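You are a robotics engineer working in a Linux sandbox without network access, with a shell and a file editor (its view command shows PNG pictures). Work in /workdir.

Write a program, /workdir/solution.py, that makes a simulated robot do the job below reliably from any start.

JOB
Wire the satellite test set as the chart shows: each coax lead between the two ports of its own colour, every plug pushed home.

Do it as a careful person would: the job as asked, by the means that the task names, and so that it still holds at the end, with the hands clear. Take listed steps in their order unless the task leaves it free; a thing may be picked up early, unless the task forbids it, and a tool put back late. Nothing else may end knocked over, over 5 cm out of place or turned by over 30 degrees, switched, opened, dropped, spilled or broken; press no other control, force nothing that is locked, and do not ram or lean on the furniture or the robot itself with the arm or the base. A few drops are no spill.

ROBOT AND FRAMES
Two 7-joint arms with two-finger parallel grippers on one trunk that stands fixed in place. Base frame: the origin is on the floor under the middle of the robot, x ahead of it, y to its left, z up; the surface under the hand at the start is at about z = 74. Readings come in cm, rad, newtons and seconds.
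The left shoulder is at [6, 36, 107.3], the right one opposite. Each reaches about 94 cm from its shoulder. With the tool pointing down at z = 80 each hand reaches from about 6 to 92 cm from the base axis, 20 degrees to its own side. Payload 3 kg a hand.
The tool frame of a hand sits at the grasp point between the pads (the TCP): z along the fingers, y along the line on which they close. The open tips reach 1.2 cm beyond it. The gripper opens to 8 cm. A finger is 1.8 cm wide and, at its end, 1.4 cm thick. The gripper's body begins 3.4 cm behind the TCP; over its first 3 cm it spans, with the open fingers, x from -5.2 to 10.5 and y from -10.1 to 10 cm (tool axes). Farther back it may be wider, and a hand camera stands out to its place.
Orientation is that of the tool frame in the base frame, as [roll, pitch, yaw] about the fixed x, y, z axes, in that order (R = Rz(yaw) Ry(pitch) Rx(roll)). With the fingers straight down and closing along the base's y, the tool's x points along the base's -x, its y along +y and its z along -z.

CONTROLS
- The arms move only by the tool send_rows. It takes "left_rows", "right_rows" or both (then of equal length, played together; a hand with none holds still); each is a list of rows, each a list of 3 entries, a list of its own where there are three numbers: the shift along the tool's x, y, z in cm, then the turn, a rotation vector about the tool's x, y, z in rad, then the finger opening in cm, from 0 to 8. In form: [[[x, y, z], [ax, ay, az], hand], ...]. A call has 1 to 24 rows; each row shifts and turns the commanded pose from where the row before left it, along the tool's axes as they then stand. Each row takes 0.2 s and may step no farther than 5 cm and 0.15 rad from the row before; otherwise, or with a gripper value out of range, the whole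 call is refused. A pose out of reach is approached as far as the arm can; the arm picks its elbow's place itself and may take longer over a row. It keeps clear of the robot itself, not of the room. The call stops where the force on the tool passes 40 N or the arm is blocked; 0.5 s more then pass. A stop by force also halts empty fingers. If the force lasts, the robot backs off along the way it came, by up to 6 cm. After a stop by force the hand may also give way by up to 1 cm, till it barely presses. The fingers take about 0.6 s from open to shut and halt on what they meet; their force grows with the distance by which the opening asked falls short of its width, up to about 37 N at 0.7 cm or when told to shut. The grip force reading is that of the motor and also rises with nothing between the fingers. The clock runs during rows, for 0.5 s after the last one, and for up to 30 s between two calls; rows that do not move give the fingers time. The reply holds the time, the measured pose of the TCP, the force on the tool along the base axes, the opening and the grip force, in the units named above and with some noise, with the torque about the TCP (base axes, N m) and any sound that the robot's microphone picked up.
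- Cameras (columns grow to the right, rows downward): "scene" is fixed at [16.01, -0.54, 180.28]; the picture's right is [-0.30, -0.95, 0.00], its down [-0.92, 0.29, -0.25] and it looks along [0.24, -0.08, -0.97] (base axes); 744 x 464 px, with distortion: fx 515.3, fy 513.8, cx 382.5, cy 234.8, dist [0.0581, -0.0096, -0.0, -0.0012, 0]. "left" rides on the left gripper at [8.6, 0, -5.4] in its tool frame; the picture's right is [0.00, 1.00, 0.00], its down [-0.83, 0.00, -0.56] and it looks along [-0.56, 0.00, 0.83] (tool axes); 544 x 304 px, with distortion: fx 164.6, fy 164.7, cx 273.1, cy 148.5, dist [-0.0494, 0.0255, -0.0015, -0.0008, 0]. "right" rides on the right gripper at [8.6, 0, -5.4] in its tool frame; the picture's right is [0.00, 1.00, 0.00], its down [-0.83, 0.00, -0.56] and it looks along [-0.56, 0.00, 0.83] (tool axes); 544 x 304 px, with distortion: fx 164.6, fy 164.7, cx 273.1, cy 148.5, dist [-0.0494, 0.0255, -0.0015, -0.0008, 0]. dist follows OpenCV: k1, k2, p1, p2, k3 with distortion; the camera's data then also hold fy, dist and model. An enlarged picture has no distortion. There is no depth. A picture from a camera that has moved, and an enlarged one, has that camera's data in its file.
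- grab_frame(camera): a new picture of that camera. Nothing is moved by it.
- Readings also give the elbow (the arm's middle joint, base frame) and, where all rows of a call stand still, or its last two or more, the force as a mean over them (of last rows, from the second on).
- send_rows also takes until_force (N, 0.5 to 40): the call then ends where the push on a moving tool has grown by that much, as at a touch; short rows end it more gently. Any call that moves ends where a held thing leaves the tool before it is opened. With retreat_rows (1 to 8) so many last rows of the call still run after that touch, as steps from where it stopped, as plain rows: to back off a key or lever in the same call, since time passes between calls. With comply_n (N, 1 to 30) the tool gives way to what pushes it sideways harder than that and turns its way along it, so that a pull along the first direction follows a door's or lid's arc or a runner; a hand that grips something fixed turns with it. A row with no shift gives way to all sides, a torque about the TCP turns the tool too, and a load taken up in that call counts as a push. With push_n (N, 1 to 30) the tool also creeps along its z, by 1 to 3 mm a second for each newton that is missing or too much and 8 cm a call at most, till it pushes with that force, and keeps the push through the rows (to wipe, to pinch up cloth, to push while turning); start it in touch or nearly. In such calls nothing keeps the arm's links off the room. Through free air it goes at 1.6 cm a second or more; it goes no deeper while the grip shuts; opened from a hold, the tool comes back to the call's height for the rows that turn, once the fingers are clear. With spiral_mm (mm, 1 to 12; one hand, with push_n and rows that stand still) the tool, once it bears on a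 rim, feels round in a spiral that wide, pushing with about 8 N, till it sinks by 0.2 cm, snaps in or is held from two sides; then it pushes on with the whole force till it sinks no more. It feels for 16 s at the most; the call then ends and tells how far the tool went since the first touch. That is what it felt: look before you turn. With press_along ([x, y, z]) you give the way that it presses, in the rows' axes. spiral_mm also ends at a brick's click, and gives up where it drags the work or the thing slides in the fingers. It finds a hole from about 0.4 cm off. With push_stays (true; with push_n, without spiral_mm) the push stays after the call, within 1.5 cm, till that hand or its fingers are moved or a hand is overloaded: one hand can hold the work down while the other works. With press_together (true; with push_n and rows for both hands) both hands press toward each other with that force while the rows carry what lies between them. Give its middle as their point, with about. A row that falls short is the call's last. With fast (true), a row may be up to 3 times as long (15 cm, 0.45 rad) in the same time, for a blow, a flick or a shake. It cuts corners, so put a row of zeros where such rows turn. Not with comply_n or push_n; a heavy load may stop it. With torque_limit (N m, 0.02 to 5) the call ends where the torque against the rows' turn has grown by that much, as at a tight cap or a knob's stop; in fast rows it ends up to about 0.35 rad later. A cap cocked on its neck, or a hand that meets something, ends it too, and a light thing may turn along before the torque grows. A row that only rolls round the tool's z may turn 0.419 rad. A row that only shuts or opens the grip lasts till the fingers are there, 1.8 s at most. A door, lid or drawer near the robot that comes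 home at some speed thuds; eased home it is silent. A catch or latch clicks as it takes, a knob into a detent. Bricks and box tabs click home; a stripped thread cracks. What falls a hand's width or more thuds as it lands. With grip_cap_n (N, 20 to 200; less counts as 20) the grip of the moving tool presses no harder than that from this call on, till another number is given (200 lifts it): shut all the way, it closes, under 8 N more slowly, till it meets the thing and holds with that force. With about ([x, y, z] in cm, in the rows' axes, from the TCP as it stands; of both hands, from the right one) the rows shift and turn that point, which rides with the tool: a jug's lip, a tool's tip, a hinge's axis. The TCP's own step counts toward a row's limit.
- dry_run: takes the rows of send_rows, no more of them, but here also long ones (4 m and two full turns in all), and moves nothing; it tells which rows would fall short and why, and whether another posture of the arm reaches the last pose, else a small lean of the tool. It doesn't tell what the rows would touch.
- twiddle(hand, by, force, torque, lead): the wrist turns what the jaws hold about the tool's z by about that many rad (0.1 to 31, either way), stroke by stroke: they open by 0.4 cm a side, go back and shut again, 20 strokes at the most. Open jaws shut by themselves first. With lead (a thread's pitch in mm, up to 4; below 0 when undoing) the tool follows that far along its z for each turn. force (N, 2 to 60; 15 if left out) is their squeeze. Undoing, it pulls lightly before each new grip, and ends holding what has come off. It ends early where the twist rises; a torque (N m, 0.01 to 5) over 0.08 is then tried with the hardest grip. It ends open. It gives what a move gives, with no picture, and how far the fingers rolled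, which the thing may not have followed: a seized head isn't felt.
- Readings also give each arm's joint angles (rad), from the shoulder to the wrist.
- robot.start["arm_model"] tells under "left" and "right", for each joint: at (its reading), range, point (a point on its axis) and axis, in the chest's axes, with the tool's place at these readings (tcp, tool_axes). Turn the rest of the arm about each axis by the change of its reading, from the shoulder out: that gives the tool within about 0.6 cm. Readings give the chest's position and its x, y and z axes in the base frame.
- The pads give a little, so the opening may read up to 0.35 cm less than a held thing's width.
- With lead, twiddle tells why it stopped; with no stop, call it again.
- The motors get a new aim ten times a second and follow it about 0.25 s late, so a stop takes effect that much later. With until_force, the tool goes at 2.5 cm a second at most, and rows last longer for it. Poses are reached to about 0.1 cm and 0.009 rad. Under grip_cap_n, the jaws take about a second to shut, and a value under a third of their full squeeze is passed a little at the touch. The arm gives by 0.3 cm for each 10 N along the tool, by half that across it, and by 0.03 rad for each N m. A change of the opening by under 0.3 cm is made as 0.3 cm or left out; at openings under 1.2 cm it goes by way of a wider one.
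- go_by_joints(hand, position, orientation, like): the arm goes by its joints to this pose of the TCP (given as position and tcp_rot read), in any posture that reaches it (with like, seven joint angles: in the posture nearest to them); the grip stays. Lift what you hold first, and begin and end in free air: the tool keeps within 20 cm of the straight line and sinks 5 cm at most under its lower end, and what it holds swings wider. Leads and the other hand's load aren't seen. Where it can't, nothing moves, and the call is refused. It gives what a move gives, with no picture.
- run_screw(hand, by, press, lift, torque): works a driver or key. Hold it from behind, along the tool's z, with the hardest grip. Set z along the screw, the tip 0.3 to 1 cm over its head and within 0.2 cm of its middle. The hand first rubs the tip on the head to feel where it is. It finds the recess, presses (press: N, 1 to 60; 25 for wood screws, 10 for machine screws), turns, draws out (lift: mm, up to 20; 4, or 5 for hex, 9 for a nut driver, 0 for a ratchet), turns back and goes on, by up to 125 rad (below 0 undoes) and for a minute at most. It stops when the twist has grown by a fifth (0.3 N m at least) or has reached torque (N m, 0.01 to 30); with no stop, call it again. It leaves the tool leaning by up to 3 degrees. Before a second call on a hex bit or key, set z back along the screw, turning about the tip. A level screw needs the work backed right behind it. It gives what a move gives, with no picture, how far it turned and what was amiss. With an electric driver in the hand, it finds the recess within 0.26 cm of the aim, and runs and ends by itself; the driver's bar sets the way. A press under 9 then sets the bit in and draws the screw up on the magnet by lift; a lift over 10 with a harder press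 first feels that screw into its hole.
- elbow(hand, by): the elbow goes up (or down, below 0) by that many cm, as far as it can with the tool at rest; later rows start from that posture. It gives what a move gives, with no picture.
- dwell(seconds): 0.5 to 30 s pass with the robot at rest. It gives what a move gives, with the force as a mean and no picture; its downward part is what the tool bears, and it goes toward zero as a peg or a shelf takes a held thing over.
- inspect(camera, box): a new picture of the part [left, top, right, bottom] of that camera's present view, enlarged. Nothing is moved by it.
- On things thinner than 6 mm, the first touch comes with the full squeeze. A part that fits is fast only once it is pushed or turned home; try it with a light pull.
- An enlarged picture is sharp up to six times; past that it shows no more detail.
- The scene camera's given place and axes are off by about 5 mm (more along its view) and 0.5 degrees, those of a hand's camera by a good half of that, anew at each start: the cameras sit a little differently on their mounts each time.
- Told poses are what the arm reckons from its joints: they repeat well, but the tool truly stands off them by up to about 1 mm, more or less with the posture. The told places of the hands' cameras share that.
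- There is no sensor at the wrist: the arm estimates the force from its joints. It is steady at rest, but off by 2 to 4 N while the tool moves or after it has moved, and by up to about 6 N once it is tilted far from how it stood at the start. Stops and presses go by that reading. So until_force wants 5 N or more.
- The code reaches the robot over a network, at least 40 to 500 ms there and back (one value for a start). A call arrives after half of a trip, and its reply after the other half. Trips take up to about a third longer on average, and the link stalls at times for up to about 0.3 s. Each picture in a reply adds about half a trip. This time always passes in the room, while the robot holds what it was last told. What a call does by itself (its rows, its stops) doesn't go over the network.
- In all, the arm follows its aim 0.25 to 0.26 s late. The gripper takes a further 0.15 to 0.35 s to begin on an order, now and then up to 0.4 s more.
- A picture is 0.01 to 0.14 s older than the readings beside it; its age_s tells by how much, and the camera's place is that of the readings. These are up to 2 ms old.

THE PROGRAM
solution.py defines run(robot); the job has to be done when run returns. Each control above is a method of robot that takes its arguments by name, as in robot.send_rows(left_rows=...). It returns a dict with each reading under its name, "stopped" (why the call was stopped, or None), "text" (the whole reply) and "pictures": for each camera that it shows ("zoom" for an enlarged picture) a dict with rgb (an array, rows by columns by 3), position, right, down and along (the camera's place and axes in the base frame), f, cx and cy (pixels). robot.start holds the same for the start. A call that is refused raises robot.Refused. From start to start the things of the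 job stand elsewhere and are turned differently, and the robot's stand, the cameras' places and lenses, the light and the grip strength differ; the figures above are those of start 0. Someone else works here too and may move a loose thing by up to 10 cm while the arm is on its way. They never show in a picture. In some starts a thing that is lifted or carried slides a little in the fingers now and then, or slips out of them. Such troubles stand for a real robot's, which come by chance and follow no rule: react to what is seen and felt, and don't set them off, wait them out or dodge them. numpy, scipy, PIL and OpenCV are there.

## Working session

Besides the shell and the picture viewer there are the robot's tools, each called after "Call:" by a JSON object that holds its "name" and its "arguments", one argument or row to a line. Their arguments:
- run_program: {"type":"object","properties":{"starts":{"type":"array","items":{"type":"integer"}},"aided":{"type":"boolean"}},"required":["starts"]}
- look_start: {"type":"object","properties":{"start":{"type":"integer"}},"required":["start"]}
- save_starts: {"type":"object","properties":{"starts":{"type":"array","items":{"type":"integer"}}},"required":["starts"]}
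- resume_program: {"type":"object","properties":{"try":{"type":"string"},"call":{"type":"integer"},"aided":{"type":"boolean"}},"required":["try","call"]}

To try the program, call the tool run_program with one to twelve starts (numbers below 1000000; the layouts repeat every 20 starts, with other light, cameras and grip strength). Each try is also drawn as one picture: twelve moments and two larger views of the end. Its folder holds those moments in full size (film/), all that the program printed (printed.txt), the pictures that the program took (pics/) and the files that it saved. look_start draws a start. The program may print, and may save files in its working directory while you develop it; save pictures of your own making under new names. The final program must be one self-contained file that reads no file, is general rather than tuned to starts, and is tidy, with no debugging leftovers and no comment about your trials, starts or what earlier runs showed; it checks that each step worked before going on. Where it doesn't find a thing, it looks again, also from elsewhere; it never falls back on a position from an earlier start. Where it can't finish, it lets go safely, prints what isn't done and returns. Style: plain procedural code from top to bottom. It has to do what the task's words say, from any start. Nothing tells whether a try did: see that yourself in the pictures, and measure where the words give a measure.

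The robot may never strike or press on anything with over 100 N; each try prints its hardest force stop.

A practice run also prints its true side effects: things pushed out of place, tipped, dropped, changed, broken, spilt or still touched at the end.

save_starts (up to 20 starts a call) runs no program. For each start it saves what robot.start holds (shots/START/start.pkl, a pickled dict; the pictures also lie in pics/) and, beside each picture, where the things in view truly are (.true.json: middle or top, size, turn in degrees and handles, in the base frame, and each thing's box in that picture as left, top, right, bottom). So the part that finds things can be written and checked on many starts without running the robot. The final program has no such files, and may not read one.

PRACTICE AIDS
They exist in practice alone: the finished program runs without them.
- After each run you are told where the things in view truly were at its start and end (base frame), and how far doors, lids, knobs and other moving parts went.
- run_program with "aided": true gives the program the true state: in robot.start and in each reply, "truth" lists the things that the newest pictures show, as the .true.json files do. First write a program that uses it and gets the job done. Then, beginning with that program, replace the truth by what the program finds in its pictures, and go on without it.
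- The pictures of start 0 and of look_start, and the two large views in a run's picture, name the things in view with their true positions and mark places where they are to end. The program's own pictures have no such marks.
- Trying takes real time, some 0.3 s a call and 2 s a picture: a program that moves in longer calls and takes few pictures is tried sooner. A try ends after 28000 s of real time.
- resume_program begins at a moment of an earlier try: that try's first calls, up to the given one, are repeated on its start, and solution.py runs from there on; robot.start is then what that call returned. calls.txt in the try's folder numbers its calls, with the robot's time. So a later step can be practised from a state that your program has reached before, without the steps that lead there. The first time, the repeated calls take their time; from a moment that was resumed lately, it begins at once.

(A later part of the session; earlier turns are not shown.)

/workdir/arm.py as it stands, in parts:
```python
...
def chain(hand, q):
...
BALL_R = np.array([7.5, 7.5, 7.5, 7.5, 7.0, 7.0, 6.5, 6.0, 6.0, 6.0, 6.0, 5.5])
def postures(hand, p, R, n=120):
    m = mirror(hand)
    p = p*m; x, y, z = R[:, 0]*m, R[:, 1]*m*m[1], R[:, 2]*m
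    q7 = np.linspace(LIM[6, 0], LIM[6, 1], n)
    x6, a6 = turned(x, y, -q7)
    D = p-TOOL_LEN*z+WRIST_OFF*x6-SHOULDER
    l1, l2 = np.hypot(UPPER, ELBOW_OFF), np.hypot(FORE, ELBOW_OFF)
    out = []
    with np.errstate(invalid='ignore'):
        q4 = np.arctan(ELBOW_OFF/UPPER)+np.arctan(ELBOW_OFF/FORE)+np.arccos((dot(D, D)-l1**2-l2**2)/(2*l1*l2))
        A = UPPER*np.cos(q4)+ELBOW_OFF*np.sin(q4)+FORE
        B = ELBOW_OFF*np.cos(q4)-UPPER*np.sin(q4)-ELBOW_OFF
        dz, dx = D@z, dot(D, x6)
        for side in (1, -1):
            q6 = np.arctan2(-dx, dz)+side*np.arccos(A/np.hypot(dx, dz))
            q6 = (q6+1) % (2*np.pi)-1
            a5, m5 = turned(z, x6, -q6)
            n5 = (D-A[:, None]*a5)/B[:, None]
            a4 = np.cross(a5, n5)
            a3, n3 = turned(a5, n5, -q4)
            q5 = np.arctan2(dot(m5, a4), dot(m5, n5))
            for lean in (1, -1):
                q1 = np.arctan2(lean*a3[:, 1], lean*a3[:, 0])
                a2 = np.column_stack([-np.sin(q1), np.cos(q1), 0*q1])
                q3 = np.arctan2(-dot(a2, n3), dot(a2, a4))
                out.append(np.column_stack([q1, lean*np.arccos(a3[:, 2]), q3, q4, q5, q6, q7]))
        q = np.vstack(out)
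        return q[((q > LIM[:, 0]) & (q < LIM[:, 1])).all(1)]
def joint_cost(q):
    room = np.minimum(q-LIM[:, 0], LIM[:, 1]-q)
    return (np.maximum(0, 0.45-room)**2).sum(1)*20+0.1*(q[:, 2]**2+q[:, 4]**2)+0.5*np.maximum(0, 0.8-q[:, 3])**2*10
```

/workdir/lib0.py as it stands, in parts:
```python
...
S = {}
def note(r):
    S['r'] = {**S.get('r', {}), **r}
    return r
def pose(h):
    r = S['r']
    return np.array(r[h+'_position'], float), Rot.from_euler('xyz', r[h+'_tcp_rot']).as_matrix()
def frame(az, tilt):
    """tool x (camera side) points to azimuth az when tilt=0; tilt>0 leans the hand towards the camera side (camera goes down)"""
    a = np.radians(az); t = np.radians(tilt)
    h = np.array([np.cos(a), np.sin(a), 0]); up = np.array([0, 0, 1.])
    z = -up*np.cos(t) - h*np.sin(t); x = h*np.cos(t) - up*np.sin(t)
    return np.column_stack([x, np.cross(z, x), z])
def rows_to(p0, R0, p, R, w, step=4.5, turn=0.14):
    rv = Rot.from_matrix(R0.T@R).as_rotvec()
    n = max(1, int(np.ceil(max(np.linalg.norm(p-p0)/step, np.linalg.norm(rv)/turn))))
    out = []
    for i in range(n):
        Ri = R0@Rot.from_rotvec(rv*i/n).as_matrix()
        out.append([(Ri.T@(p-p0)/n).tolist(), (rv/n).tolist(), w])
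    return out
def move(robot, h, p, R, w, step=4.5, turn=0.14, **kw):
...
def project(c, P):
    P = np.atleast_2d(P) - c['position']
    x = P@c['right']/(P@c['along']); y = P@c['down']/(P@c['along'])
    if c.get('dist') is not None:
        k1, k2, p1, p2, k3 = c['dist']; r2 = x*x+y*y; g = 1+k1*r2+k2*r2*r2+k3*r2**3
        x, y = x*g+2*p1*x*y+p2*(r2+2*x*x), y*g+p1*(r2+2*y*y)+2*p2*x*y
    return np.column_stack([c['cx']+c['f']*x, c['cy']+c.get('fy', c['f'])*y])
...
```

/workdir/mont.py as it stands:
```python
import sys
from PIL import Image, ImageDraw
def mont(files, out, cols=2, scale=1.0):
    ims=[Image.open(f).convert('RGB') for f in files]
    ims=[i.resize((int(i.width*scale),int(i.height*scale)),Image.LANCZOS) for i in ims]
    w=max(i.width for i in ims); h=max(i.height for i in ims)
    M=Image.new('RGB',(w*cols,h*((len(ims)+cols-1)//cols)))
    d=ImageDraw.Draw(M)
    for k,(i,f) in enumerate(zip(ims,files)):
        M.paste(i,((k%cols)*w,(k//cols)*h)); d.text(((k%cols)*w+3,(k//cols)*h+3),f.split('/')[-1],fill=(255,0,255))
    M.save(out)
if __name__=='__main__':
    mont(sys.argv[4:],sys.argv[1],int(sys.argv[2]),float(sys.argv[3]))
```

```bash
cd /workdir; sed -i 's/np.arctan2(-dot(a2, n3)/np.arctan2(dot(a2, n3)/' arm.py; python3 t1.py | tail -n +7
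```

```text
        [-0.94,  0.  ,  0.34],
        [-0.34,  0.  , -0.94]]])) [[-0.   -1.    0.  ]
 [-0.94  0.    0.34]
 [-0.34  0.   -0.94]]
Cblack left    az    0   20   40   60   80  100  120  140  160  180  200  220  240  260  280  300  320  340
       -6   0       0.0  0.0  0.0  0.1  0.1  0.2  0.4  0.6  0.6  0.2  0.1  0.1  0.1  0.8  0.3  0.1  0.0  0.0
        6   0         -  0.1  0.0  0.0  0.1  0.1  0.0  0.4  0.4  0.0  0.1  0.1  0.1  1.3    -    -    -    -
       -6  26       0.0  0.0  0.0  0.0  0.1  0.1  0.1  0.5  0.7  0.7  0.6  0.1  0.1  0.1  0.2  0.2  0.1  0.0
        6  26       0.0  0.0  0.0  0.0  0.0  0.1  0.1  0.3  0.5  0.6  0.4  0.1  0.1  0.1  0.4  0.8  0.2  0.0
Cyel left    az    0   20   40   60   80  100  120  140  160  180  200  220  240  260  280  300  320  340
       -6   0       0.0  0.0  0.1  0.1  0.2  0.4  0.6  0.7  0.6  0.3  0.1  0.1  0.2  0.3  0.1  0.0  0.0  0.0
        6   0       0.0  0.0  0.0  0.1  0.1  0.2  0.4  0.6  0.6  0.2  0.1  0.1  0.1  0.8  0.4  0.1  0.0  0.0
       -6  26       0.0  0.0  0.0  0.1  0.1  0.4  0.5  0.9  2.4  1.9  0.8  0.5  0.4  0.2  0.2  0.1  0.0  0.0
        6  26       0.0  0.0  0.0  0.0  0.1  0.1  0.1  0.5  0.7  0.7  0.6  0.1  0.1  0.1  0.2  0.2  0.1  0.0
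Cyel right    az    0   20   40   60   80  100  120  140  160  180  200  220  240  260  280  300  320  340
       -6   0       0.0  0.0  0.0  0.0  0.1  0.3  0.2  0.1  0.1  0.1  0.6  0.7  0.6  0.4  0.1  0.1  0.1  0.0
        6   0       0.0  0.0  0.0  0.1  0.5  1.1  0.1  0.1  0.1  0.1  0.5  0.6  0.4  0.1  0.1  0.1  0.0  0.0
       -6  26         -    -    -    -    -    -    -  0.7  0.1  0.1  0.1  0.0  0.2  0.0  0.1  0.1  0.0  0.0
        6  26         -    -    -    -    -    -    -    -  0.0  0.0  0.0  0.0  0.0  0.0  0.0  0.0    -    -
Mgreen left    az    0   20   40   60   80  100  120  140  160  180  200  220  240  260  280  300  320  340
       -6   0         -    -  0.0  0.0  0.0  0.0  0.1  0.0  0.0  0.0  0.0  0.5    -    -    -    -    -    -
        6   0         -    -    -    -  0.0  0.0  0.0  0.0  0.0  0.0  0.5    -    -    -    -    -    -    -
       -6  26       0.0  0.0  0.0  0.1  0.1  0.1  0.5  0.6  0.6  0.4  0.1  0.1  0.1  0.7  0.3  0.1  0.0  0.0
        6  26         -  0.0  0.0  0.0  0.1  0.1  0.0  0.4  0.5  0.1  0.1  0.1  0.1  1.2  3.5    -    -    -
Mred left    az    0   20   40   60   80  100  120  140  160  180  200  220  240  260  280  300  320  340
       -6   0       0.0  0.0  0.0  0.1  0.1  0.1  0.4  0.5  0.2  0.1  0.1  0.1  0.7  3.5    -    -    -    -
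        6   0         -    -    -  0.0  0.0  0.0  0.0  0.1  0.0  0.0  0.0  0.1  2.3    -    -    -    -    -
       -6  26       0.0  0.0  0.0  0.1  0.1  0.1  0.4  0.6  0.8  0.6  0.2  0.1  0.1  0.2  0.3  0.1  0.0  0.0
        6  26       0.0  0.0  0.0  0.0  0.1  0.1  0.1  0.4  0.6  0.5  0.1  0.1  0.1  0.2  2.0  0.6  0.1  0.0
Mgreen right    az    0   20   40   60   80  100  120  140  160  180  200  220  240  260  280  300  320  340
       -6   0       0.0  0.0  0.0  0.1  0.4  0.1  0.1  0.1  0.5  0.7  0.9  0.5  0.3  0.1  0.1  0.0  0.0  0.0
        6   0       0.0  0.0  0.1  0.6  0.8  0.1  0.1  0.1  0.4  0.6  0.6  0.4  0.1  0.1  0.1  0.0  0.0  0.0
       -6  26       0.0  0.0  0.0  0.1  0.3  1.5  0.2  0.1  0.1  0.1  0.6  0.6  0.5  0.1  0.1  0.1  0.0  0.0
        6  26         -    -    -    -    -  2.6  0.2  0.1  0.1  0.0  0.3  0.4  0.0  0.1  0.1  0.0  0.0    -
Mred right    az    0   20   40   60   80  100  120  140  160  180  200  220  240  260  280  300  320  340
       -6   0       0.0  0.0  0.0  0.1  0.3  0.2  0.1  0.1  0.1  0.6  0.7  0.6  0.4  0.1  0.1  0.1  0.0  0.0
        6   0       0.0  0.0  0.1  0.6  2.2  0.3  0.1  0.1  0.1  0.5  0.6  0.4  0.1  0.1  0.1  0.0  0.0  0.0
       -6  26       0.2    -    -    -    -  5.3  1.0  0.1  0.1  0.1  0.1  0.5  0.4  0.0  0.1  0.1  0.0  0.0
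        6  26         -    -    -    -    -    -    -  0.1  0.0  0.0  0.0  0.0  0.0  0.0  0.0  0.0    -    -
OUT right    az    0   20   40   60   80  100  120  140  160  180  200  220  240  260  280  300  320  340
       -6   0       0.0  0.0  0.0  0.1  0.3  0.2  0.1  0.1  0.6  0.8  1.2  0.6  0.4  0.1  0.1  0.1  0.0  0.0
        6   0       0.0  0.0  0.1  0.3  0.6  0.1  0.1  0.1  0.5  0.7  0.6  0.4  0.1  0.1  0.1  0.0  0.0  0.0
       -6  26       0.0  0.0  0.0  0.0  0.2  0.9  0.2  0.1  0.1  0.1  0.6  0.7  0.5  0.2  0.1  0.1  0.0  0.0
        6  26         -    -    -    -  3.1  2.0  0.2  0.1  0.1  0.1  0.5  0.5  0.2  0.1  0.1  0.0  0.0  0.0
IN right    az    0   20   40   60   80  100  120  140  160  180  200  220  240  260  280  300  320  340
       -6   0       0.0  0.0  0.0  0.0  0.1  0.2  0.2  0.2  0.3  0.6  1.4  2.4  0.9  0.5  0.3  0.1  0.1  0.0
        6   0       0.0  0.0  0.0  0.1  0.2  0.2  0.1  0.1  0.1  0.6  0.8  0.7  0.5  0.1  0.1  0.1  0.0  0.0
       -6  26       0.0  0.0  0.0  0.0  0.1  0.3  1.1  0.1  0.1  0.1  0.2  0.6  0.6  0.5  0.1  0.1  0.1  0.0
        6  26       0.0    -    -    -  2.6  2.7  1.0  0.1  0.1  0.1  0.1  0.5  0.5  0.1  0.1  0.1  0.0  0.0
IN left    az    0   20   40   60   80  100  120  140  160  180  200  220  240  260  280  300  320  340
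       -6   0       0.0  0.0  0.1  0.1  0.1  0.5  0.7  0.6  0.4  0.1  0.1  0.1  0.8  0.2  0.1  0.0  0.0  0.0
        6   0       0.0  0.0  0.0  0.1  0.1  0.1  0.5  0.6  0.4  0.1  0.1  0.1  0.6  1.8  0.5  0.1  0.0  0.0
       -6  26       0.0  0.0  0.1  0.1  0.3  0.5  0.9  2.9  2.2  0.7  0.4  0.3  0.2  0.2  0.1  0.0  0.0  0.0
        6  26       0.0  0.0  0.0  0.1  0.1  0.1  0.4  0.7  0.9  0.6  0.3  0.1  0.1  0.2  0.2  0.1  0.0  0.0
pickL left    az    0   20   40   60   80  100  120  140  160  180  200  220  240  260  280  300  320  340
       -6   0       2.3  1.8  1.6  1.4  1.4  1.3  1.3  1.3  1.3  1.3  1.3  1.4  1.4  1.7  2.0  2.6    -    -
        6   0       2.4  1.7  1.4  1.4  1.4  1.3  1.3  1.3  1.3  1.3  1.3  1.3  1.4  1.5  1.6  1.8  3.8    -
       -6  26       6.0    -  3.6  2.0  2.1  1.6  1.4  1.3  1.3  1.3  1.3  1.3  1.3  1.3  1.4  1.8  2.2  2.6
        6  26         -    -  1.9  1.7  1.4  1.4  1.3  1.3  1.3  1.3  1.3  1.3  1.3  1.3  1.4  1.5  1.7  1.9
pickL left    az    0   20   40   60   80  100  120  140  160  180  200  220  240  260  280  300  320  340
       -6   0       2.6  1.7  1.4  1.4  1.4  1.3  1.3  1.3  1.3  1.3  1.3  1.3  1.4  1.4  1.6  1.7  2.5    -
        6   0       2.2  1.7  1.4  1.4  1.3  1.3  1.5    -    -    -    -  1.3  1.3  1.4  1.5  1.6  1.8  3.7
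       -6  26       5.5  5.0  1.9  1.4  1.4  1.4  1.3  1.3  1.3  1.3  1.3  1.3  1.3  1.3  1.4  1.4  1.7  1.9
        6  26       3.7  2.9  1.8  1.4  1.4  1.4  1.3  1.3  2.3    -    -  1.4  1.3  1.3  1.4  1.4  1.4  1.8
pickR right    az    0   20   40   60   80  100  120  140  160  180  200  220  240  260  280  300  320  340
       -6   0         -  4.0  2.0  1.9  1.5  1.4  1.3  1.3  1.3  1.3  1.3  1.3  1.3  1.4  1.6  2.0  2.1  4.9
        6   0         -  2.8  1.8  1.4  1.4  1.4  1.3  1.3  1.3  1.3  1.3  1.3  1.3  1.4  1.4  1.4  1.8  3.4
       -6  26       1.8  4.1    -  2.7  1.7  1.5  1.4  1.4  1.3  1.3  1.3  1.3  1.3  1.3  1.3  1.4  1.4  1.5
        6  26       1.9  5.3  4.8  1.8  1.4  1.4  1.4  1.3  1.3  1.3  1.3  1.3  1.3  1.3  1.3  1.4  1.4  1.5
pickR right    az    0   20   40   60   80  100  120  140  160  180  200  220  240  260  280  300  320  340
       -6   0         -  2.5  1.7  1.4  1.4  1.4  1.3  1.3  1.3  1.3  1.3  1.3  1.3  1.4  1.4  1.4  1.8  3.0
        6   0       4.4  1.9  1.6  1.4  1.4  1.3  1.3  1.3    -    -    -  1.3  1.3  1.3  1.4  1.4  1.7  2.1
       -6  26       1.9  5.0  3.6  1.8  1.4  1.4  1.4  1.3  1.3  1.3  1.3  1.3  1.3  1.3  1.3  1.4  1.4  1.5
        6  26       1.8  3.5  1.9  1.5  1.4  1.4  1.3  1.3    -    -    -    -    -  1.3  1.3  1.4  1.4  1.4
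pickL right    az    0   20   40   60   80  100  120  140  160  180  200  220  240  260  280  300  320  340
       -6   0       1.4  1.7  2.7  3.2  1.8  1.4  1.4  1.4  1.3  1.3    -    -    -    -  1.3  1.3  1.4  1.4
        6   0       1.4  1.7  2.3  1.9  1.4  1.4  1.4  1.3    -    -    -    -    -    -    -  2.5  1.3  1.4
       -6  26         -  5.8  6.6  7.5  2.1  1.9    -    -    -    -    -    -    -    -    -    -    -    -
        6  26         -    -    -    -    -    -    -    -    -    -    -    -    -    -    -    -    -    -
```

```bash
cd /workdir; cat > lib1.py <<'EOF'
def goto(robot, h, p, R, wall=50):
    p = np.array(p, float)
    q = postures(h, p, R, 400); P, _, B = chain(h, q)
    q0 = np.array(S['r'][h+'_joint angles'])
    c = joint_cost(q)+np.maximum(0, (B[:, :, 1]+BALL_R).max(1)-wall)**2*0.2+np.maximum(0, 80-(B[:, :, 2]-BALL_R).min(1))**2*0.2+0.15*((q-q0)**2).sum(1)
    q = q[c.argmin()]
    t = S['r']['t']; t0 = time.time()
    r = note(robot.go_by_joints(hand=h, position=p.tolist(), orientation=Rot.from_matrix(R).as_euler('xyz').tolist(), like=q.tolist()))
    p1, R1 = pose(h)
    print(h, 'go', p1, 'err', p1-p, round(float(Rot.from_matrix(R.T@R1).magnitude()), 3), 'dq', np.array(r[h+'_joint angles'])-q, 'q', q, 'w', r[h+'_gripper_width'], r['stopped'], 'dt', round(r['t']-t, 1), round(time.time()-t0, 1))
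    return r
def snap(robot, cam, P, half):
    c = robot.grab_frame(camera=cam)['pictures'][cam]
    zoom(robot, cam, P, half, c)
def zoom(robot, cam, P, half, c=None):
    u, v = project(c, P)[0]; H, W = c['rgb'].shape[:2]
    u = np.clip(u, half*1.5, W-half*1.5); v = np.clip(v, half, H-half)
    return robot.inspect(camera=cam, box=[int(u-half*1.5), int(v-half), int(u+half*1.5), int(v+half)])
def hv(az):
    return np.array([np.cos(np.radians(az)), np.sin(np.radians(az)), 0])
def pick(robot, h, c, az):
    g = np.array([c[0], c[1], 75.55]) - 0.75*hv(az)
    R = frame(az, -50)
    goto(robot, h, g+[0,0,8], R)
    move(robot, h, g+[0,0,1], R, 3)
    move(robot, h, g, R, 3, step=0.5, until_force=8)
    move(robot, h, g, R, 0)
    move(robot, h, g+[0,0,12], R, 0)
EOF
cat > ex1.py <<'EOF'
def run(robot):
    note(robot.start)
    goto(robot, 'right', [52, -25, 100], frame(270, 20))
    pick(robot, 'left', (50.6, 16.8), 265)
    robot.grab_frame(camera='scene')
    goto(robot, 'left', [52, 17, 100], frame(225, 0))
    snap(robot, 'right', [52, 17, 90], 70)
    goto(robot, 'left', [52, 17, 122], frame(180, 20))
    snap(robot, 'right', [52, 17, 95], 90)
    robot.dwell(seconds=2)
    snap(robot, 'right', [52, 17, 95], 90)
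    goto(robot, 'left', [52, 17, 100], frame(150, 20))
    snap(robot, 'right', [52, 17, 90], 70)
    port = np.array([53.15, 1.3, 80.2])
    R = frame(120, 40)
    goto(robot, 'left', port+0.85*hv(120)+[0,0,9], R)
    move(robot, 'right', [52, -22, 88], frame(270, 20), 8)
    r = move(robot, 'left', port+0.85*hv(120)+[0,0,3.6], R, 0)
    c = robot.grab_frame(camera='right')['pictures']['right']
    zoom(robot, 'right', port+[0,0,2], 26, c)
    for i in range(12):
        r = note(robot.send_rows(left_rows=[[(R.T@[0,0,-0.2]).tolist(),[0,0,0],0]]))
        print(i, r['left_position'], r['left_wrist_force'], r['left_ft_torque'], r['stopped'], [l for l in r['text'].split('\n') if 'sound' in l or 'click' in l], set(r)-set(robot.start))
        if i in (3, 7): zoom(robot, 'right', port+[0,0,2], 26, c)
        if r['left_wrist_force'][2] > 30 or r['stopped']: break
    zoom(robot, 'right', port+[0,0,2], 26, c)
    r = note(robot.send_rows(left_rows=[[[0,0,0],[0,0,0],2.2]]*3))
    p, _ = pose('left')
    r = move(robot, 'left', p-R[:,2]*8, R, 2.2)
    goto(robot, 'left', [45, 15, 100], frame(180, 0))
    snap(robot, 'right', port+[3,3,4], 60)
    snap(robot, 'left', [55, 10, 78], 60)
EOF
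cat lib0.py arm.py lib1.py ex1.py > solution.py
```

```text
(no output)
```

Call:
{"name": "run_program", "arguments": {
  "starts": [0]
}}

```text
start 0: the program ran to its end; ended at 66 s after 46 calls; force stops 0; side effects: none; picture: runs/007_start0/film.png
truly, at the start (base frame, cm): black coax lead middle [65.3, 26.2, 74.3]; black coax plug middle [59.9, 16.4, 74.7], turned -17.0 degrees; black coax plug middle [64.5, 15.1, 74.7], turned -17.0 degrees; green coax lead middle [43.4, 28.6, 74.3]; green coax plug middle [40.0, 18.0, 74.7], turned -5.0 degrees; green coax plug middle [44.8, 17.6, 74.7], turned -5.0 degrees; red coax lead middle [54.0, 27.5, 74.3]; red coax plug middle [50.6, 16.8, 74.7], turned -5.0 degrees; red coax plug middle [55.4, 16.4, 74.7], turned -5.0 degrees; yellow coax lead middle [69.0, -45.4, 74.3]; yellow coax plug middle [62.6, -36.2, 74.7], turned 22.0 degrees; yellow coax plug middle [67.1, -34.4, 74.7], turned 22.0 degrees; white coax lead middle [45.0, -49.2, 74.3]; white coax plug middle [44.4, -38.0, 74.7], turned -9.0 degrees; white coax plug middle [49.1, -38.8, 74.7], turned -9.0 degrees; wiring chart middle [78.2, -3.4, 87.3], turned -87.0 degrees
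truly, at the end (base frame, cm): black coax lead middle [65.3, 26.2, 74.3]; black coax plug middle [59.9, 16.4, 74.7], turned -17.0 degrees; black coax plug middle [64.5, 15.1, 74.7], turned -17.0 degrees; green coax lead middle [43.4, 28.6, 74.3]; green coax plug middle [40.0, 18.0, 74.7], turned -5.0 degrees; green coax plug middle [44.8, 17.6, 74.7], turned -5.0 degrees; red coax lead middle [60.2, 4.3, 79.0]; red coax plug middle [53.2, 1.3, 81.5], turned 143.0 degrees; red coax plug middle [57.2, 18.8, 74.7], turned -164.0 degrees; yellow coax lead middle [69.0, -45.4, 74.3]; yellow coax plug middle [62.6, -36.2, 74.7], turned 22.0 degrees; yellow coax plug middle [67.1, -34.4, 74.7], turned 22.0 degrees; white coax lead middle [45.0, -49.2, 74.3]; white coax plug middle [44.4, -38.0, 74.7], turned -9.0 degrees; white coax plug middle [49.1, -38.8, 74.7], turned -9.0 degrees; wiring chart middle [78.2, -3.4, 87.3], turned -87.0 degrees
  0.03 -0.    0.01 -0.   -0.01] q [ 0.29 -0.39  0.12  2.19 -0.11  1.02  0.46] w 1.29 None dt 3.6 5.3
left go [ 52.01  17.04 100.04] err [0.01 0.04 0.04] 0.004 dq [-0.   -0.    0.    0.   -0.01 -0.    0.01] q [ 0.4  -0.17 -0.01  2.58  0.12  0.38 -0.23] w 1.29 None dt 8.1 5.6
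left go [52.7   2.02 89.2 ] err [-0.02 -0.02  0.  ] 0.007 dq [ 0.01 -0.   -0.01  0.   -0.01 -0.01  0.  ] q [-0.29  0.52  0.8   2.46 -0.28 -0.26 -0.42] w 1.29 None dt 5.6 10.8
right at [ 51.94 -22.    88.05] err [-0.06  0.    0.05] 0.004 F [-1.1, 0.5, 0.8] w 7.99 None q [0.283, 0.136, -0.03, 2.477, 0.695, 0.552, -1.92]
left at [52.7   2.05 83.73] err [-0.02  0.01 -0.07] 0.007 F [2.2, -0.3, 1.9] w 1.29 None q [-0.141, 0.649, 0.639, 2.416, -0.265, -0.368, -0.482]
0 [52.69, 2.05, 83.53] [2.4, -0.6, 2.1] [0.35, 0.2, 0.05] None [] {"left joints allow a turn about the tool's z of"}
1 [52.7, 2.04, 83.38] [2.0, -0.6, 1.4] [0.27, 0.18, 0.18] None [] {"left joints allow a turn about the tool's z of"}
2 [52.75, 2.06, 83.23] [2.5, -0.3, 3.7] [0.36, 0.01, 0.09] None [] {"left joints allow a turn about the tool's z of"}
3 [52.79, 2.05, 83.1] [2.8, -0.1, 3.6] [0.04, -0.02, -0.01] None [] {"left joints allow a turn about the tool's z of"}
4 [52.78, 2.07, 82.96] [3.1, -0.9, 6.4] [0.08, -0.18, -0.02] None [] {"left joints allow a turn about the tool's z of"}
5 [52.77, 2.06, 82.79] [2.9, -0.2, 6.8] [0.2, -0.18, 0.01] None [] {"left joints allow a turn about the tool's z of"}
6 [52.79, 2.08, 82.72] [2.7, -1.2, 9.4] [0.14, -0.15, -0.03] None [] {"left joints allow a turn about the tool's z of"}
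7 [52.77, 2.07, 82.66] [2.3, -1.2, 12.4] [0.16, -0.17, 0.01] None [] {"left joints allow a turn about the tool's z of"}
8 [52.78, 2.05, 82.59] [2.6, 0.5, 14.7] [0.17, -0.06, -0.04] None [] {"left joints allow a turn about the tool's z of"}
9 [52.76, 2.07, 82.16] [2.2, -0.7, 11.1] [0.28, -0.11, -0.01] None [] {'heard', "left joints allow a turn about the tool's z of"}
10 [52.75, 2.07, 82.16] [1.6, -0.1, 16.0] [0.31, -0.05, -0.04] None [] {"left joints allow a turn about the tool's z of"}
11 [52.75, 2.07, 82.16] [0.6, 0.2, 20.4] [0.3, -0.03, -0.03] None [] {"left joints allow a turn about the tool's z of"}
left at [50.19  6.49 87.52] err [ 0.01 -0.03 -0.77] 0.017 F [1.9, -0.1, 1.4] w 2.22 None q [-0.405, 0.501, 0.805, 2.581, -0.389, -0.325, -0.396]
left go [ 45.02  15.03 100.02] err [0.02 0.03 0.02] 0.003 dq [-0.04 -0.01  0.04 -0.    0.01  0.   -0.01] q [-0.08 -0.26  0.57  2.51  0.18  0.86  0.36] w 2.22 None dt 2.8 2.6
```

```bash
cd /workdir; head -9 runs/007_start0/printed.txt | cut -c1-220; ls runs/007_start0/pics/*.png | tail -n +4 | xargs -n1 basename | tr '\n' ' ';  python3 mont.py v/a.png 3 0.9 $(ls runs/007_start0/pics/*zoom.png) $(ls runs/007_start0/pics/*right.png | tail -1) $(ls runs/007_start0/pics/*left.png | tail -1)
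```

```text
right go [ 52.   -25.    99.98] err [ 0.    0.   -0.02] 0.002 dq [ 0.02 -0.   -0.02  0.   -0.   -0.    0.  ] q [ 0.21 -0.14 -0.07  2.45  0.46  0.83 -1.74] w 7.99 None dt 3.5 3.3
left go [50.65 17.55 83.56] err [-0.02  0.    0.01] 0.002 dq [-0.01 -0.    0.01  0.   -0.   -0.   -0.  ] q [0.02 0.35 0.15 2.38 1.27 0.87 0.56] w 7.99 None dt 3.0 3.3
left at [50.62 17.6  76.54] err [-0.05  0.05 -0.01] 0.002 F [0.3, -0.3, 0.8] w 3.03 None q [0.007, 0.546, 0.171, 2.299, 1.34, 0.808, 0.417]
left at [50.69 17.54 75.55] err [ 0.02 -0.01  0.  ] 0.005 F [1.5, -1.9, 0.6] w 3.03 None q [0.007, 0.578, 0.171, 2.281, 1.347, 0.801, 0.401]
left at [50.71 17.53 75.57] err [ 0.04 -0.02  0.02] 0.003 F [1.9, -1.4, 3.2] w 1.29 None q [0.005, 0.578, 0.173, 2.281, 1.354, 0.803, 0.4]
left at [50.64 17.49 87.55] err [-0.03 -0.06  0.  ] 0.005 F [1.3, -1.4, 0.9] w 1.29 None q [0.003, 0.237, 0.166, 2.412, 1.225, 0.902, 0.646]
left go [ 51.98  17.02 100.02] err [-0.02  0.02  0.02] 0.002 dq [ 0.11  0.   -0.11  0.   -0.01  0.    0.  ] q [ 0.08 -0.06  0.31  2.33  0.02  0.87  1.16] w 1.29 None dt 3.7 8.1
left go [ 52.    17.01 122.  ] err [0.   0.01 0.  ] 0.003 dq [-0.03 -0.    0.03 -0.    0.01 -0.   -0.01] q [ 0.29 -0.39  0.12  2.19 -0.11  1.02  0.46] w 1.29 None dt 3.6 5.3
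left go [ 52.01  17.04 100.04] err [0.01 0.04 0.04] 0.004 dq [-0.   -0.    0.    0.   -0.01 -0.    0.01] q [ 0.4  -0.17 -0.01  2.58  0.12  0.38 -0.23] w 1.29 None dt 8.1 5.6
009_scene.png 011_right.png 012_zoom.png 015_right.png 016_zoom.png 018_right.png 020_zoom.png 022_right.png 023_zoom.png 028_right.png 029_zoom.png 035_zoom.png 041_zoom.png 047_zoom.png 052_right.png 053_zoom.png 055_left.png 056_zoom.png 
```

View /workdir/v/a.png

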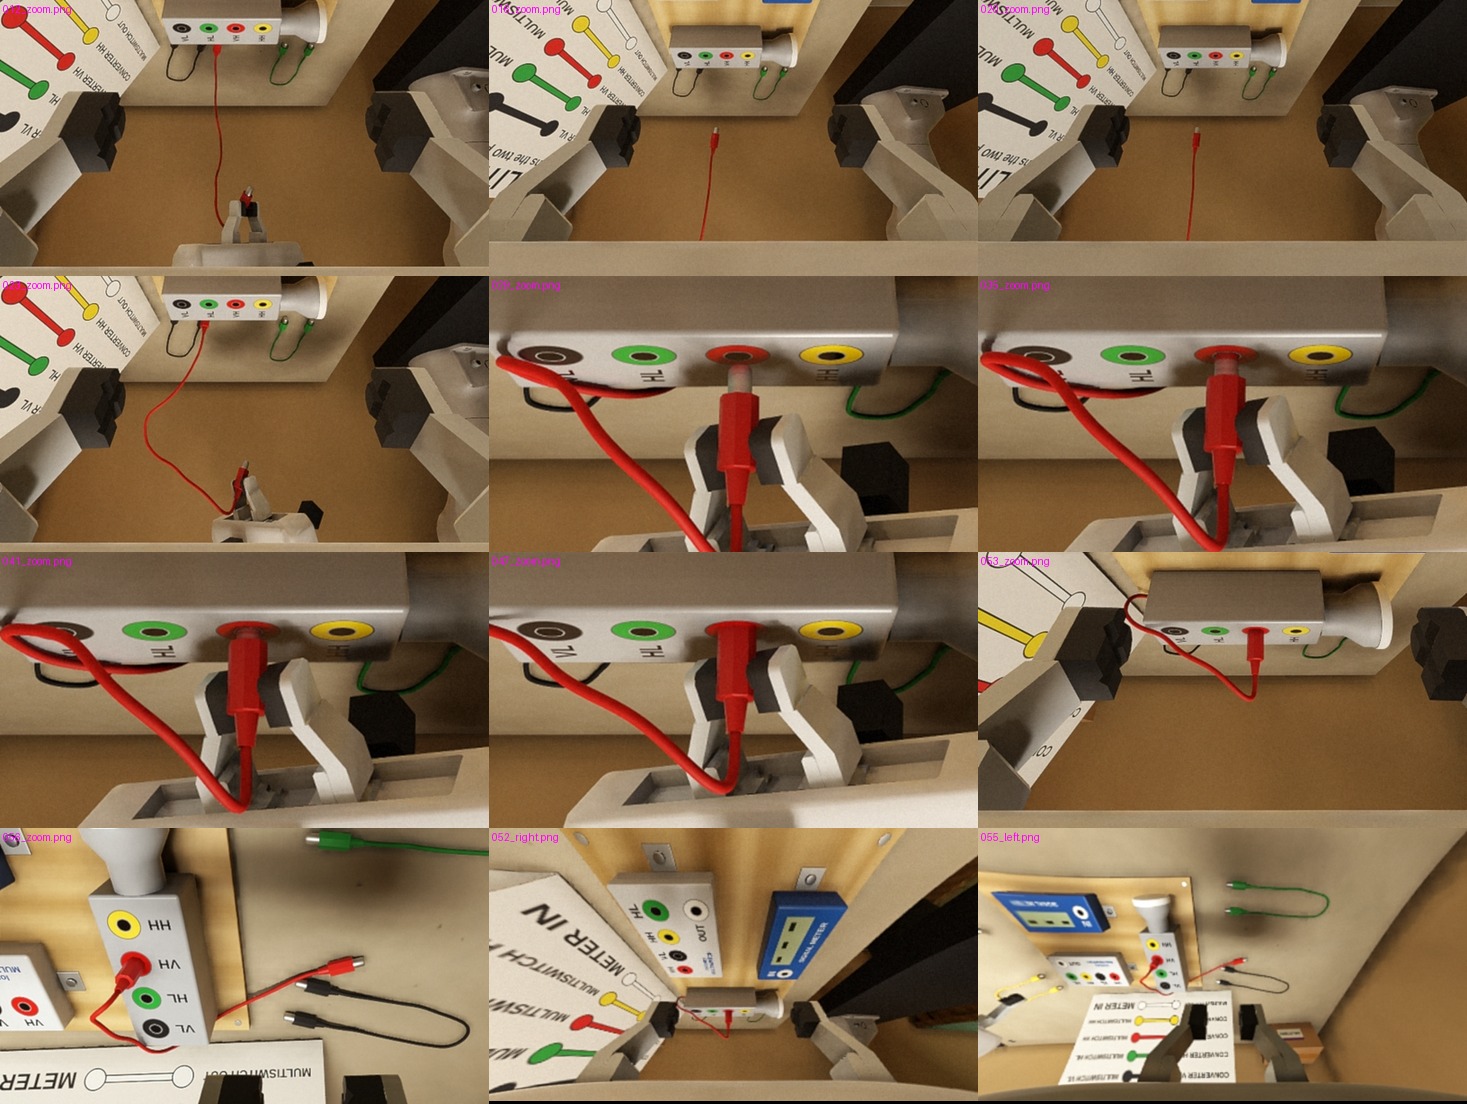

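```bash
cd /workdir; sed -n 20,28p runs/007_start0/calls.txt; cat > ex1.py <<'EOF'
def run(robot):
    note(robot.dwell(seconds=0.5))
    port = np.array([53.18, 1.3, 80.2])
    p0, R0 = pose('left'); p0 = port+0.85*hv(120)+[0,0,3.6]; R0 = frame(120, 40)
    tip = port+[0,0,0.45]
    h = hv(120); y = R0[:,1]
    c = robot.grab_frame(camera='right')['pictures']['right']
    for dh, dy, pitch, side in [(0,0,0,0),(0,.1,0,0),(0,-.1,0,0),(.1,0,0,0),(-.1,0,0,0),(0,0,4,0),(0,0,-4,0),(0,0,0,4),(0,.2,0,0),(0,-.2,0,0),(.2,0,0,0),(-.2,0,0,0),(0,0,8,0),(0,0,-8,0),(0,0,0,0)]:
        Q = Rot.from_rotvec(np.radians(pitch)*y+np.radians(side)*h).as_matrix()
        p = tip+Q@(p0-tip)+dh*h+dy*y; R = Q@R0
        pp, RR = pose('left')
        rows = rows_to(pp, RR, p, R, 0)
        note(robot.send_rows(left_rows=rows))
        pp, RR = pose('left')
        r = note(robot.send_rows(left_rows=rows_to(pp, RR, p, R, 0)))
        e = pose('left')[0]-p
        r = note(robot.send_rows(left_rows=[[(R.T@[0,0,-0.2]).tolist(),[0,0,0],0]]*12, until_force=22))
        d = pose('left')[0]-p
        print((dh, dy, pitch, side), 'e', e, 'moved h,y,z', np.array([d@h, d@y, d[2]]), 'F', r['left_wrist_force'], r.get('heard'), (r['stopped'] or '')[:70])
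        zoom(robot, 'right', port+[0,0,2], 26, c)
        r = note(robot.send_rows(left_rows=[[(R.T@[0,0,0.3]).tolist(),[0,0,0],0]]*8))
        print('     out', pose('left')[0]-p, r['left_wrist_force'], r['left_gripper_width'], r.get('heard'), r['stopped'])
EOF
cat lib0.py arm.py lib1.py ex1.py > solution.py
```

```text
20 34.1 s go_by_joints
21 35.7 s send_rows
22 37.2 s send_rows
23 37.7 s grab_frame
24 38.4 s inspect
25 39.8 s send_rows
26 41.1 s send_rows
27 42.3 s send_rows
28 43.5 s send_rows
```

Call:
{"name": "resume_program", "arguments": {
  "try": "007_start0",
  "call": 22
}}

```text
start 0: the program ran to its end; ended at 179 s after 77 calls; force stops 0; side effects: sat red lead a is still touched; picture: runs/008_start0/film.png
truly, at the start (base frame, cm): black coax lead middle [65.3, 26.2, 74.3]; black coax plug middle [59.9, 16.4, 74.7], turned -17.0 degrees; black coax plug middle [64.5, 15.1, 74.7], turned -17.0 degrees; green coax lead middle [43.4, 28.6, 74.3]; green coax plug middle [40.0, 18.0, 74.7], turned -5.0 degrees; green coax plug middle [44.8, 17.6, 74.7], turned -5.0 degrees; red coax lead middle [54.0, 27.5, 74.3]; red coax plug middle [50.6, 16.8, 74.7], turned -5.0 degrees; red coax plug middle [55.4, 16.4, 74.7], turned -5.0 degrees; yellow coax lead middle [69.0, -45.4, 74.3]; yellow coax plug middle [62.6, -36.2, 74.7], turned 22.0 degrees; yellow coax plug middle [67.1, -34.4, 74.7], turned 22.0 degrees; white coax lead middle [45.0, -49.2, 74.3]; white coax plug middle [44.4, -38.0, 74.7], turned -9.0 degrees; white coax plug middle [49.1, -38.8, 74.7], turned -9.0 degrees; wiring chart middle [78.2, -3.4, 87.3], turned -87.0 degrees
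truly, at the end (base frame, cm): black coax lead middle [65.3, 26.2, 74.3]; black coax plug middle [59.9, 16.4, 74.7], turned -17.0 degrees; black coax plug middle [64.5, 15.1, 74.7], turned -17.0 degrees; green coax lead middle [43.4, 28.6, 74.3]; green coax plug middle [44.8, 17.6, 74.7], turned -5.0 degrees; red coax lead middle [60.0, 4.4, 79.9]; red coax plug middle [53.1, 1.3, 83.8], turned 143.0 degrees; red coax plug middle [57.4, 18.6, 74.7], turned -166.0 degrees; yellow coax lead middle [69.0, -45.4, 74.3]; yellow coax plug middle [62.6, -36.2, 74.7], turned 22.0 degrees; yellow coax plug middle [67.1, -34.4, 74.7], turned 22.0 degrees; white coax lead middle [45.0, -49.2, 74.3]; white coax plug middle [44.4, -38.0, 74.7], turned -9.0 degrees; white coax plug middle [49.1, -38.8, 74.7], turned -9.0 degrees; wiring chart middle [78.2, -3.4, 87.3], turned -87.0 degrees
 0.13 -1.62] F [2.9, 1.3, 16.2] snap 
     out [-0.08  0.02  0.02] [1.2, -1.4, 1.1] 1.29 pop None
(0.1, 0, 0, 0) e [-0.06 -0.   -0.01] moved h,y,z [-0.1   0.01 -1.63] F [5.0, -2.3, 1.5] snap stopped in row 12 (left hand): the force on the tool changed by as muc
     out [-0.07 -0.02  0.77] [1.5, 0.0, 0.5] 1.29 pop None
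(-0.1, 0, 0, 0) e [0.08 0.   0.04] moved h,y,z [ 0.08  0.02 -1.62] F [-2.4, 0.7, 19.6] snap 
     out [ 0.05  0.08 -0.04] [1.9, -1.0, 1.4] 1.29 pop None
(0, 0, 4, 0) e [-0.05 -0.06  0.02] moved h,y,z [-0.02 -0.01 -1.16] F [1.9, -1.7, 1.5] None stopped in row 11 (left hand): the force on the tool changed by as muc
     out [-0.04 -0.02  1.21] [0.8, -2.1, 0.8] 1.29 None None
(0, 0, -4, 0) e [-0.07 -0.01 -0.07] moved h,y,z [-0.02  0.01 -1.22] F [1.4, -1.3, 4.5] None stopped in row 11 (left hand): the force on the tool changed by as muc
     out [-0.04 -0.02  1.21] [2.4, -0.7, 2.1] 1.29 None None
(0, 0, 0, 4) e [-0.01  0.03  0.09] moved h,y,z [ 0.   -0.02 -1.58] F [-2.0, -2.2, 17.9] snap 
     out [0.01 0.05 0.03] [1.4, -1.3, 0.9] 1.29 pop None
(0, 0.2, 0, 0) e [-0.04  0.01  0.03] moved h,y,z [ 0.01 -0.18 -1.66] F [-2.9, -0.2, 19.3] snap 
     out [-0.1   0.05  0.02] [0.1, -1.1, 0.3] 1.29 pop None
(0, -0.2, 0, 0) e [-0.02 -0.04  0.02] moved h,y,z [ 0.04 -0.04 -0.55] F [0.1, 0.1, 2.7] None stopped in row 9 (left hand): the force on the tool changed by as much
     out [-0.    0.08  1.82] [0.4, 0.4, 0.9] 1.29 None None
(0.2, 0, 0, 0) e [-0.06  0.    0.04] moved h,y,z [ 0.06 -0.05 -0.53] F [1.1, -0.4, 5.1] None stopped in row 9 (left hand): the force on the tool changed by as much
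     out [-0.05  0.06  1.8 ] [2.0, -0.8, 1.0] 1.29 None None
(-0.2, 0, 0, 0) e [-0.01 -0.02  0.  ] moved h,y,z [ 0.14  0.02 -1.64] F [-5.2, 0.4, 18.0] snap 
     out [-0.08  0.05  0.06] [1.1, -2.3, 0.3] 1.29 pop None
(0, 0, 8, 0) e [-0.07 -0.12 -0.02] moved h,y,z [-0.04 -0.01 -0.96] F [1.8, 0.3, 2.0] None stopped in row 11 (left hand): the force on the tool changed by as muc
     out [-0.04 -0.13  1.35] [1.9, -0.2, 1.0] 1.29 None None
(0, 0, -8, 0) e [-0.03  0.    0.01] moved h,y,z [-0.1   0.01 -1.05] F [1.9, 0.0, 2.0] None stopped in row 11 (left hand): the force on the tool changed by as muc
     out [-0.04  0.06  1.34] [1.0, -2.5, 1.3] 1.29 None None
(0, 0, 0, 0) e [-0.02 -0.09  0.05] moved h,y,z [-0.04 -0.01 -1.65] F [0.3, -0.5, 3.0] snap stopped in row 12 (left hand): the force on the tool changed by as muc
     out [-0.03 -0.05  0.7 ] [1.2, -0.6, 0.0] 1.29 pop None
```

```bash
cd /workdir; cat > ex1.py <<'EOF'
def run(robot):
    note(robot.dwell(seconds=0.5))
    port = np.array([53.18, 1.3, 80.2])
    p0 = port+0.85*hv(120)+[0,0,3.6]; R0 = frame(120, 40)
    tip = port+[0,0,0.45]
    h = hv(120); y = R0[:,1]
    c = robot.grab_frame(camera='right')['pictures']['right']
    def rep(n, r):
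        d = pose('left')[0]-p
        print('   ', n, np.array([d@h, d@y, d[2]]), 'F', r['left_wrist_force'], r['left_gripper_width'], r.get('heard'), (r['stopped'] or '')[:150], r['t'])
    def rows(d, n, w=0): return [[(R.T@[0,0,d]).tolist(),[0,0,0],w]]*n
    for dh, dy, pitch, mode in [(0,0,4,'hard'),(0,0,-8,'hard'),(0,0,8,'push'),(.3,0,0,'spiral'),(0,-.3,5,'spiral'),(0,0,8,'regrip'),(0,0,-2,'regrip')]:
        Q = Rot.from_rotvec(np.radians(pitch)*y).as_matrix()
        p = tip+Q@(p0-tip)+dh*h+dy*y; R = Q@R0
        for _ in range(2):
            pp, RR = pose('left')
            note(robot.send_rows(left_rows=rows_to(pp, RR, p, R, 0)))
        print(dh, dy, pitch, mode)
        down = (R.T@[0,0,-1]).tolist()
        if mode == 'hard':
            rep('in', note(robot.send_rows(left_rows=rows(-0.2, 14), until_force=35)))
        if mode == 'push':
            rep('in', note(robot.send_rows(left_rows=rows(0, 20), push_n=28, press_along=down)))
        if mode == 'spiral':
            r = note(robot.send_rows(left_rows=rows(0, 3), push_n=26, press_along=down, spiral_mm=5)); rep('in', r)
            print([l for l in r['text'].split('\n') if not l.startswith(('left_','right_','chest'))])
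        if mode == 'regrip':
            rep('in', note(robot.send_rows(left_rows=rows(-0.1, 20), until_force=12)))
            zoom(robot, 'right', port+[0,0,2], 26, c)
            rep('open', note(robot.send_rows(left_rows=rows(0, 3, 1.9))))
            zoom(robot, 'right', port+[0,0,2], 26, c)
            rep('shut', note(robot.send_rows(left_rows=rows(0, 3, 0))))
            rep('in', note(robot.send_rows(left_rows=rows(-0.2, 10), until_force=25)))
        zoom(robot, 'right', port+[0,0,2], 26, c)
        rep('out', note(robot.send_rows(left_rows=rows(0.3, 8))))
EOF
cat lib0.py arm.py lib1.py ex1.py > solution.py
```

```text
(no output)
```

Call:
{"name": "resume_program", "arguments": {
  "try": "007_start0",
  "call": 22
}}

```text
start 0: the program ran to its end; ended at 151 s after 47 calls; force stops 0; side effects: none; picture: runs/009_start0/film.png
truly, at the start (base frame, cm): black coax lead middle [65.3, 26.2, 74.3]; black coax plug middle [59.9, 16.4, 74.7], turned -17.0 degrees; black coax plug middle [64.5, 15.1, 74.7], turned -17.0 degrees; green coax lead middle [43.4, 28.6, 74.3]; green coax plug middle [40.0, 18.0, 74.7], turned -5.0 degrees; green coax plug middle [44.8, 17.6, 74.7], turned -5.0 degrees; red coax lead middle [54.0, 27.5, 74.3]; red coax plug middle [50.6, 16.8, 74.7], turned -5.0 degrees; red coax plug middle [55.4, 16.4, 74.7], turned -5.0 degrees; yellow coax lead middle [69.0, -45.4, 74.3]; yellow coax plug middle [62.6, -36.2, 74.7], turned 22.0 degrees; yellow coax plug middle [67.1, -34.4, 74.7], turned 22.0 degrees; white coax lead middle [45.0, -49.2, 74.3]; white coax plug middle [44.4, -38.0, 74.7], turned -9.0 degrees; white coax plug middle [49.1, -38.8, 74.7], turned -9.0 degrees; wiring chart middle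 [78.2, -3.4, 87.3], turned -87.0 degrees
truly, at the end (base frame, cm): black coax lead middle [65.3, 26.2, 74.3]; black coax plug middle [64.5, 15.1, 74.7], turned -17.0 degrees; green coax lead middle [43.4, 28.6, 74.3]; red coax lead middle [61.2, 4.3, 77.9]; red coax plug middle [52.9, 1.7, 80.9], turned -173.0 degrees; yellow coax plug middle [67.1, -34.4, 74.7], turned 22.0 degrees; white coax lead middle [45.0, -49.2, 74.3]; white coax plug middle [44.4, -38.0, 74.7], turned -9.0 degrees; white coax plug middle [49.1, -38.8, 74.7], turned -9.0 degrees; wiring chart middle [78.2, -3.4, 87.3], turned -87.0 degrees
ard
    in [-0.03  0.02 -1.07] F [0.8, -1.4, 5.5] 1.29 None stopped in row 14 (left hand): the force on the tool changed by as much as was asked; the commanded pose now lies on the row's line, as far along as t 55.5
    out [ 0.01 -0.    1.27] F [1.2, -2.1, 2.7] 1.29 None  58.9
0 0 8 push
    in [-0.13 -0.   -0.99] F [-3.9, 2.4, 27.4] 1.29 None  66.9
    out [-0.12  0.01  0.14] F [3.6, 0.0, 1.0] 1.29 None  70.2
0.3 0 0 spiral
    in [-0.65 -0.04 -0.88] F [4.5, -1.3, 5.5] 1.29 None  90.7
['t: 90.7', "left joints allow a turn about the tool's z of: [4.014, -4.014]", 'the left tool went since the first touch: [0.3, -0.64, -0.34]']
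    out [-0.6   0.01  1.39] F [2.0, -1.8, 1.2] 1.29 None  94.0
0 -0.3 5 spiral
    in [-0.36  0.26 -1.08] F [0.5, -1.1, 2.6] 1.29 None stopped in row 3 (left hand): it sank and bears again, or is held from two sides; the commanded pose is now the measured one 112.1
['t: 112.1', "left joints allow a turn about the tool's z of: [4.363, -4.189]", 'the left tool went since the first touch: [0.41, -0.07, -0.47]', 'stopped in row 3 (left hand): it sank and bears again, or is held from two sides; the commanded pose is now the measured one']
    out [-0.34  0.3   1.32] F [2.4, -2.9, 1.8] 1.29 None  115.4
0 0 8 regrip
    in [-0.02 -0.02 -0.72] F [1.4, -0.9, 1.9] 1.29 None stopped in row 15 (left hand): the force on the tool changed by as much as was asked; the commanded pose now lies on the row's line, as far along as t 121.8
    open [-0.02 -0.02 -0.72] F [1.4, -0.8, 1.3] 1.92 None  124.8
    shut [-0.02 -0.02 -0.72] F [1.4, -0.8, 1.2] 0.0 None  127.5
    in [ 0.   -0.04 -0.76] F [1.6, -1.2, 5.4] 0.0 None stopped in row 8 (left hand): the force on the tool changed by as much as was asked; the commanded pose now lies on the row's line, as far along as th 130.0
    out [-0.03 -0.02  1.53] F [1.1, -1.0, 1.1] 0.0 None  133.4
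0 0 -2 regrip
    in [ 0.08 -0.07 -0.66] F [0.6, -1.1, 3.1] 0.0 None stopped in row 13 (left hand): the force on the tool changed by as much as was asked; the commanded pose now lies on the row's line, as far along as t 139.6
    open [-0.01  0.   -0.66] F [1.0, -0.5, 1.1] 1.89 None  142.3
    shut [-0.   -0.   -0.64] F [-0.9, -0.1, 1.0] 0.0 None  145.0
    in [ 0.02 -0.02 -0.65] F [2.1, 0.4, 4.0] 0.0 None stopped in row 7 (left hand): the force on the tool changed by as much as was asked; the commanded pose now lies on the row's line, as far along as th 147.4
    out [-0.01 -0.06  1.64] F [1.6, -2.3, 0.8] 0.0 None  150.7
```

```bash
cd /workdir; head -3 runs/009_start0/printed.txt | cut -c1-220; python3 mont.py v/a.png 3 0.9 $(ls runs/009_start0/pics/*zoom.png | head -8)
```

```text
0 0 4 hard
    in [ 0.06  0.03 -1.6 ] F [-3.0, 3.7, 29.9] 1.29 snap  45.6
    out [ 0.04 -0.01 -0.37] F [2.2, -1.7, 1.5] 1.29 pop  49.0
```

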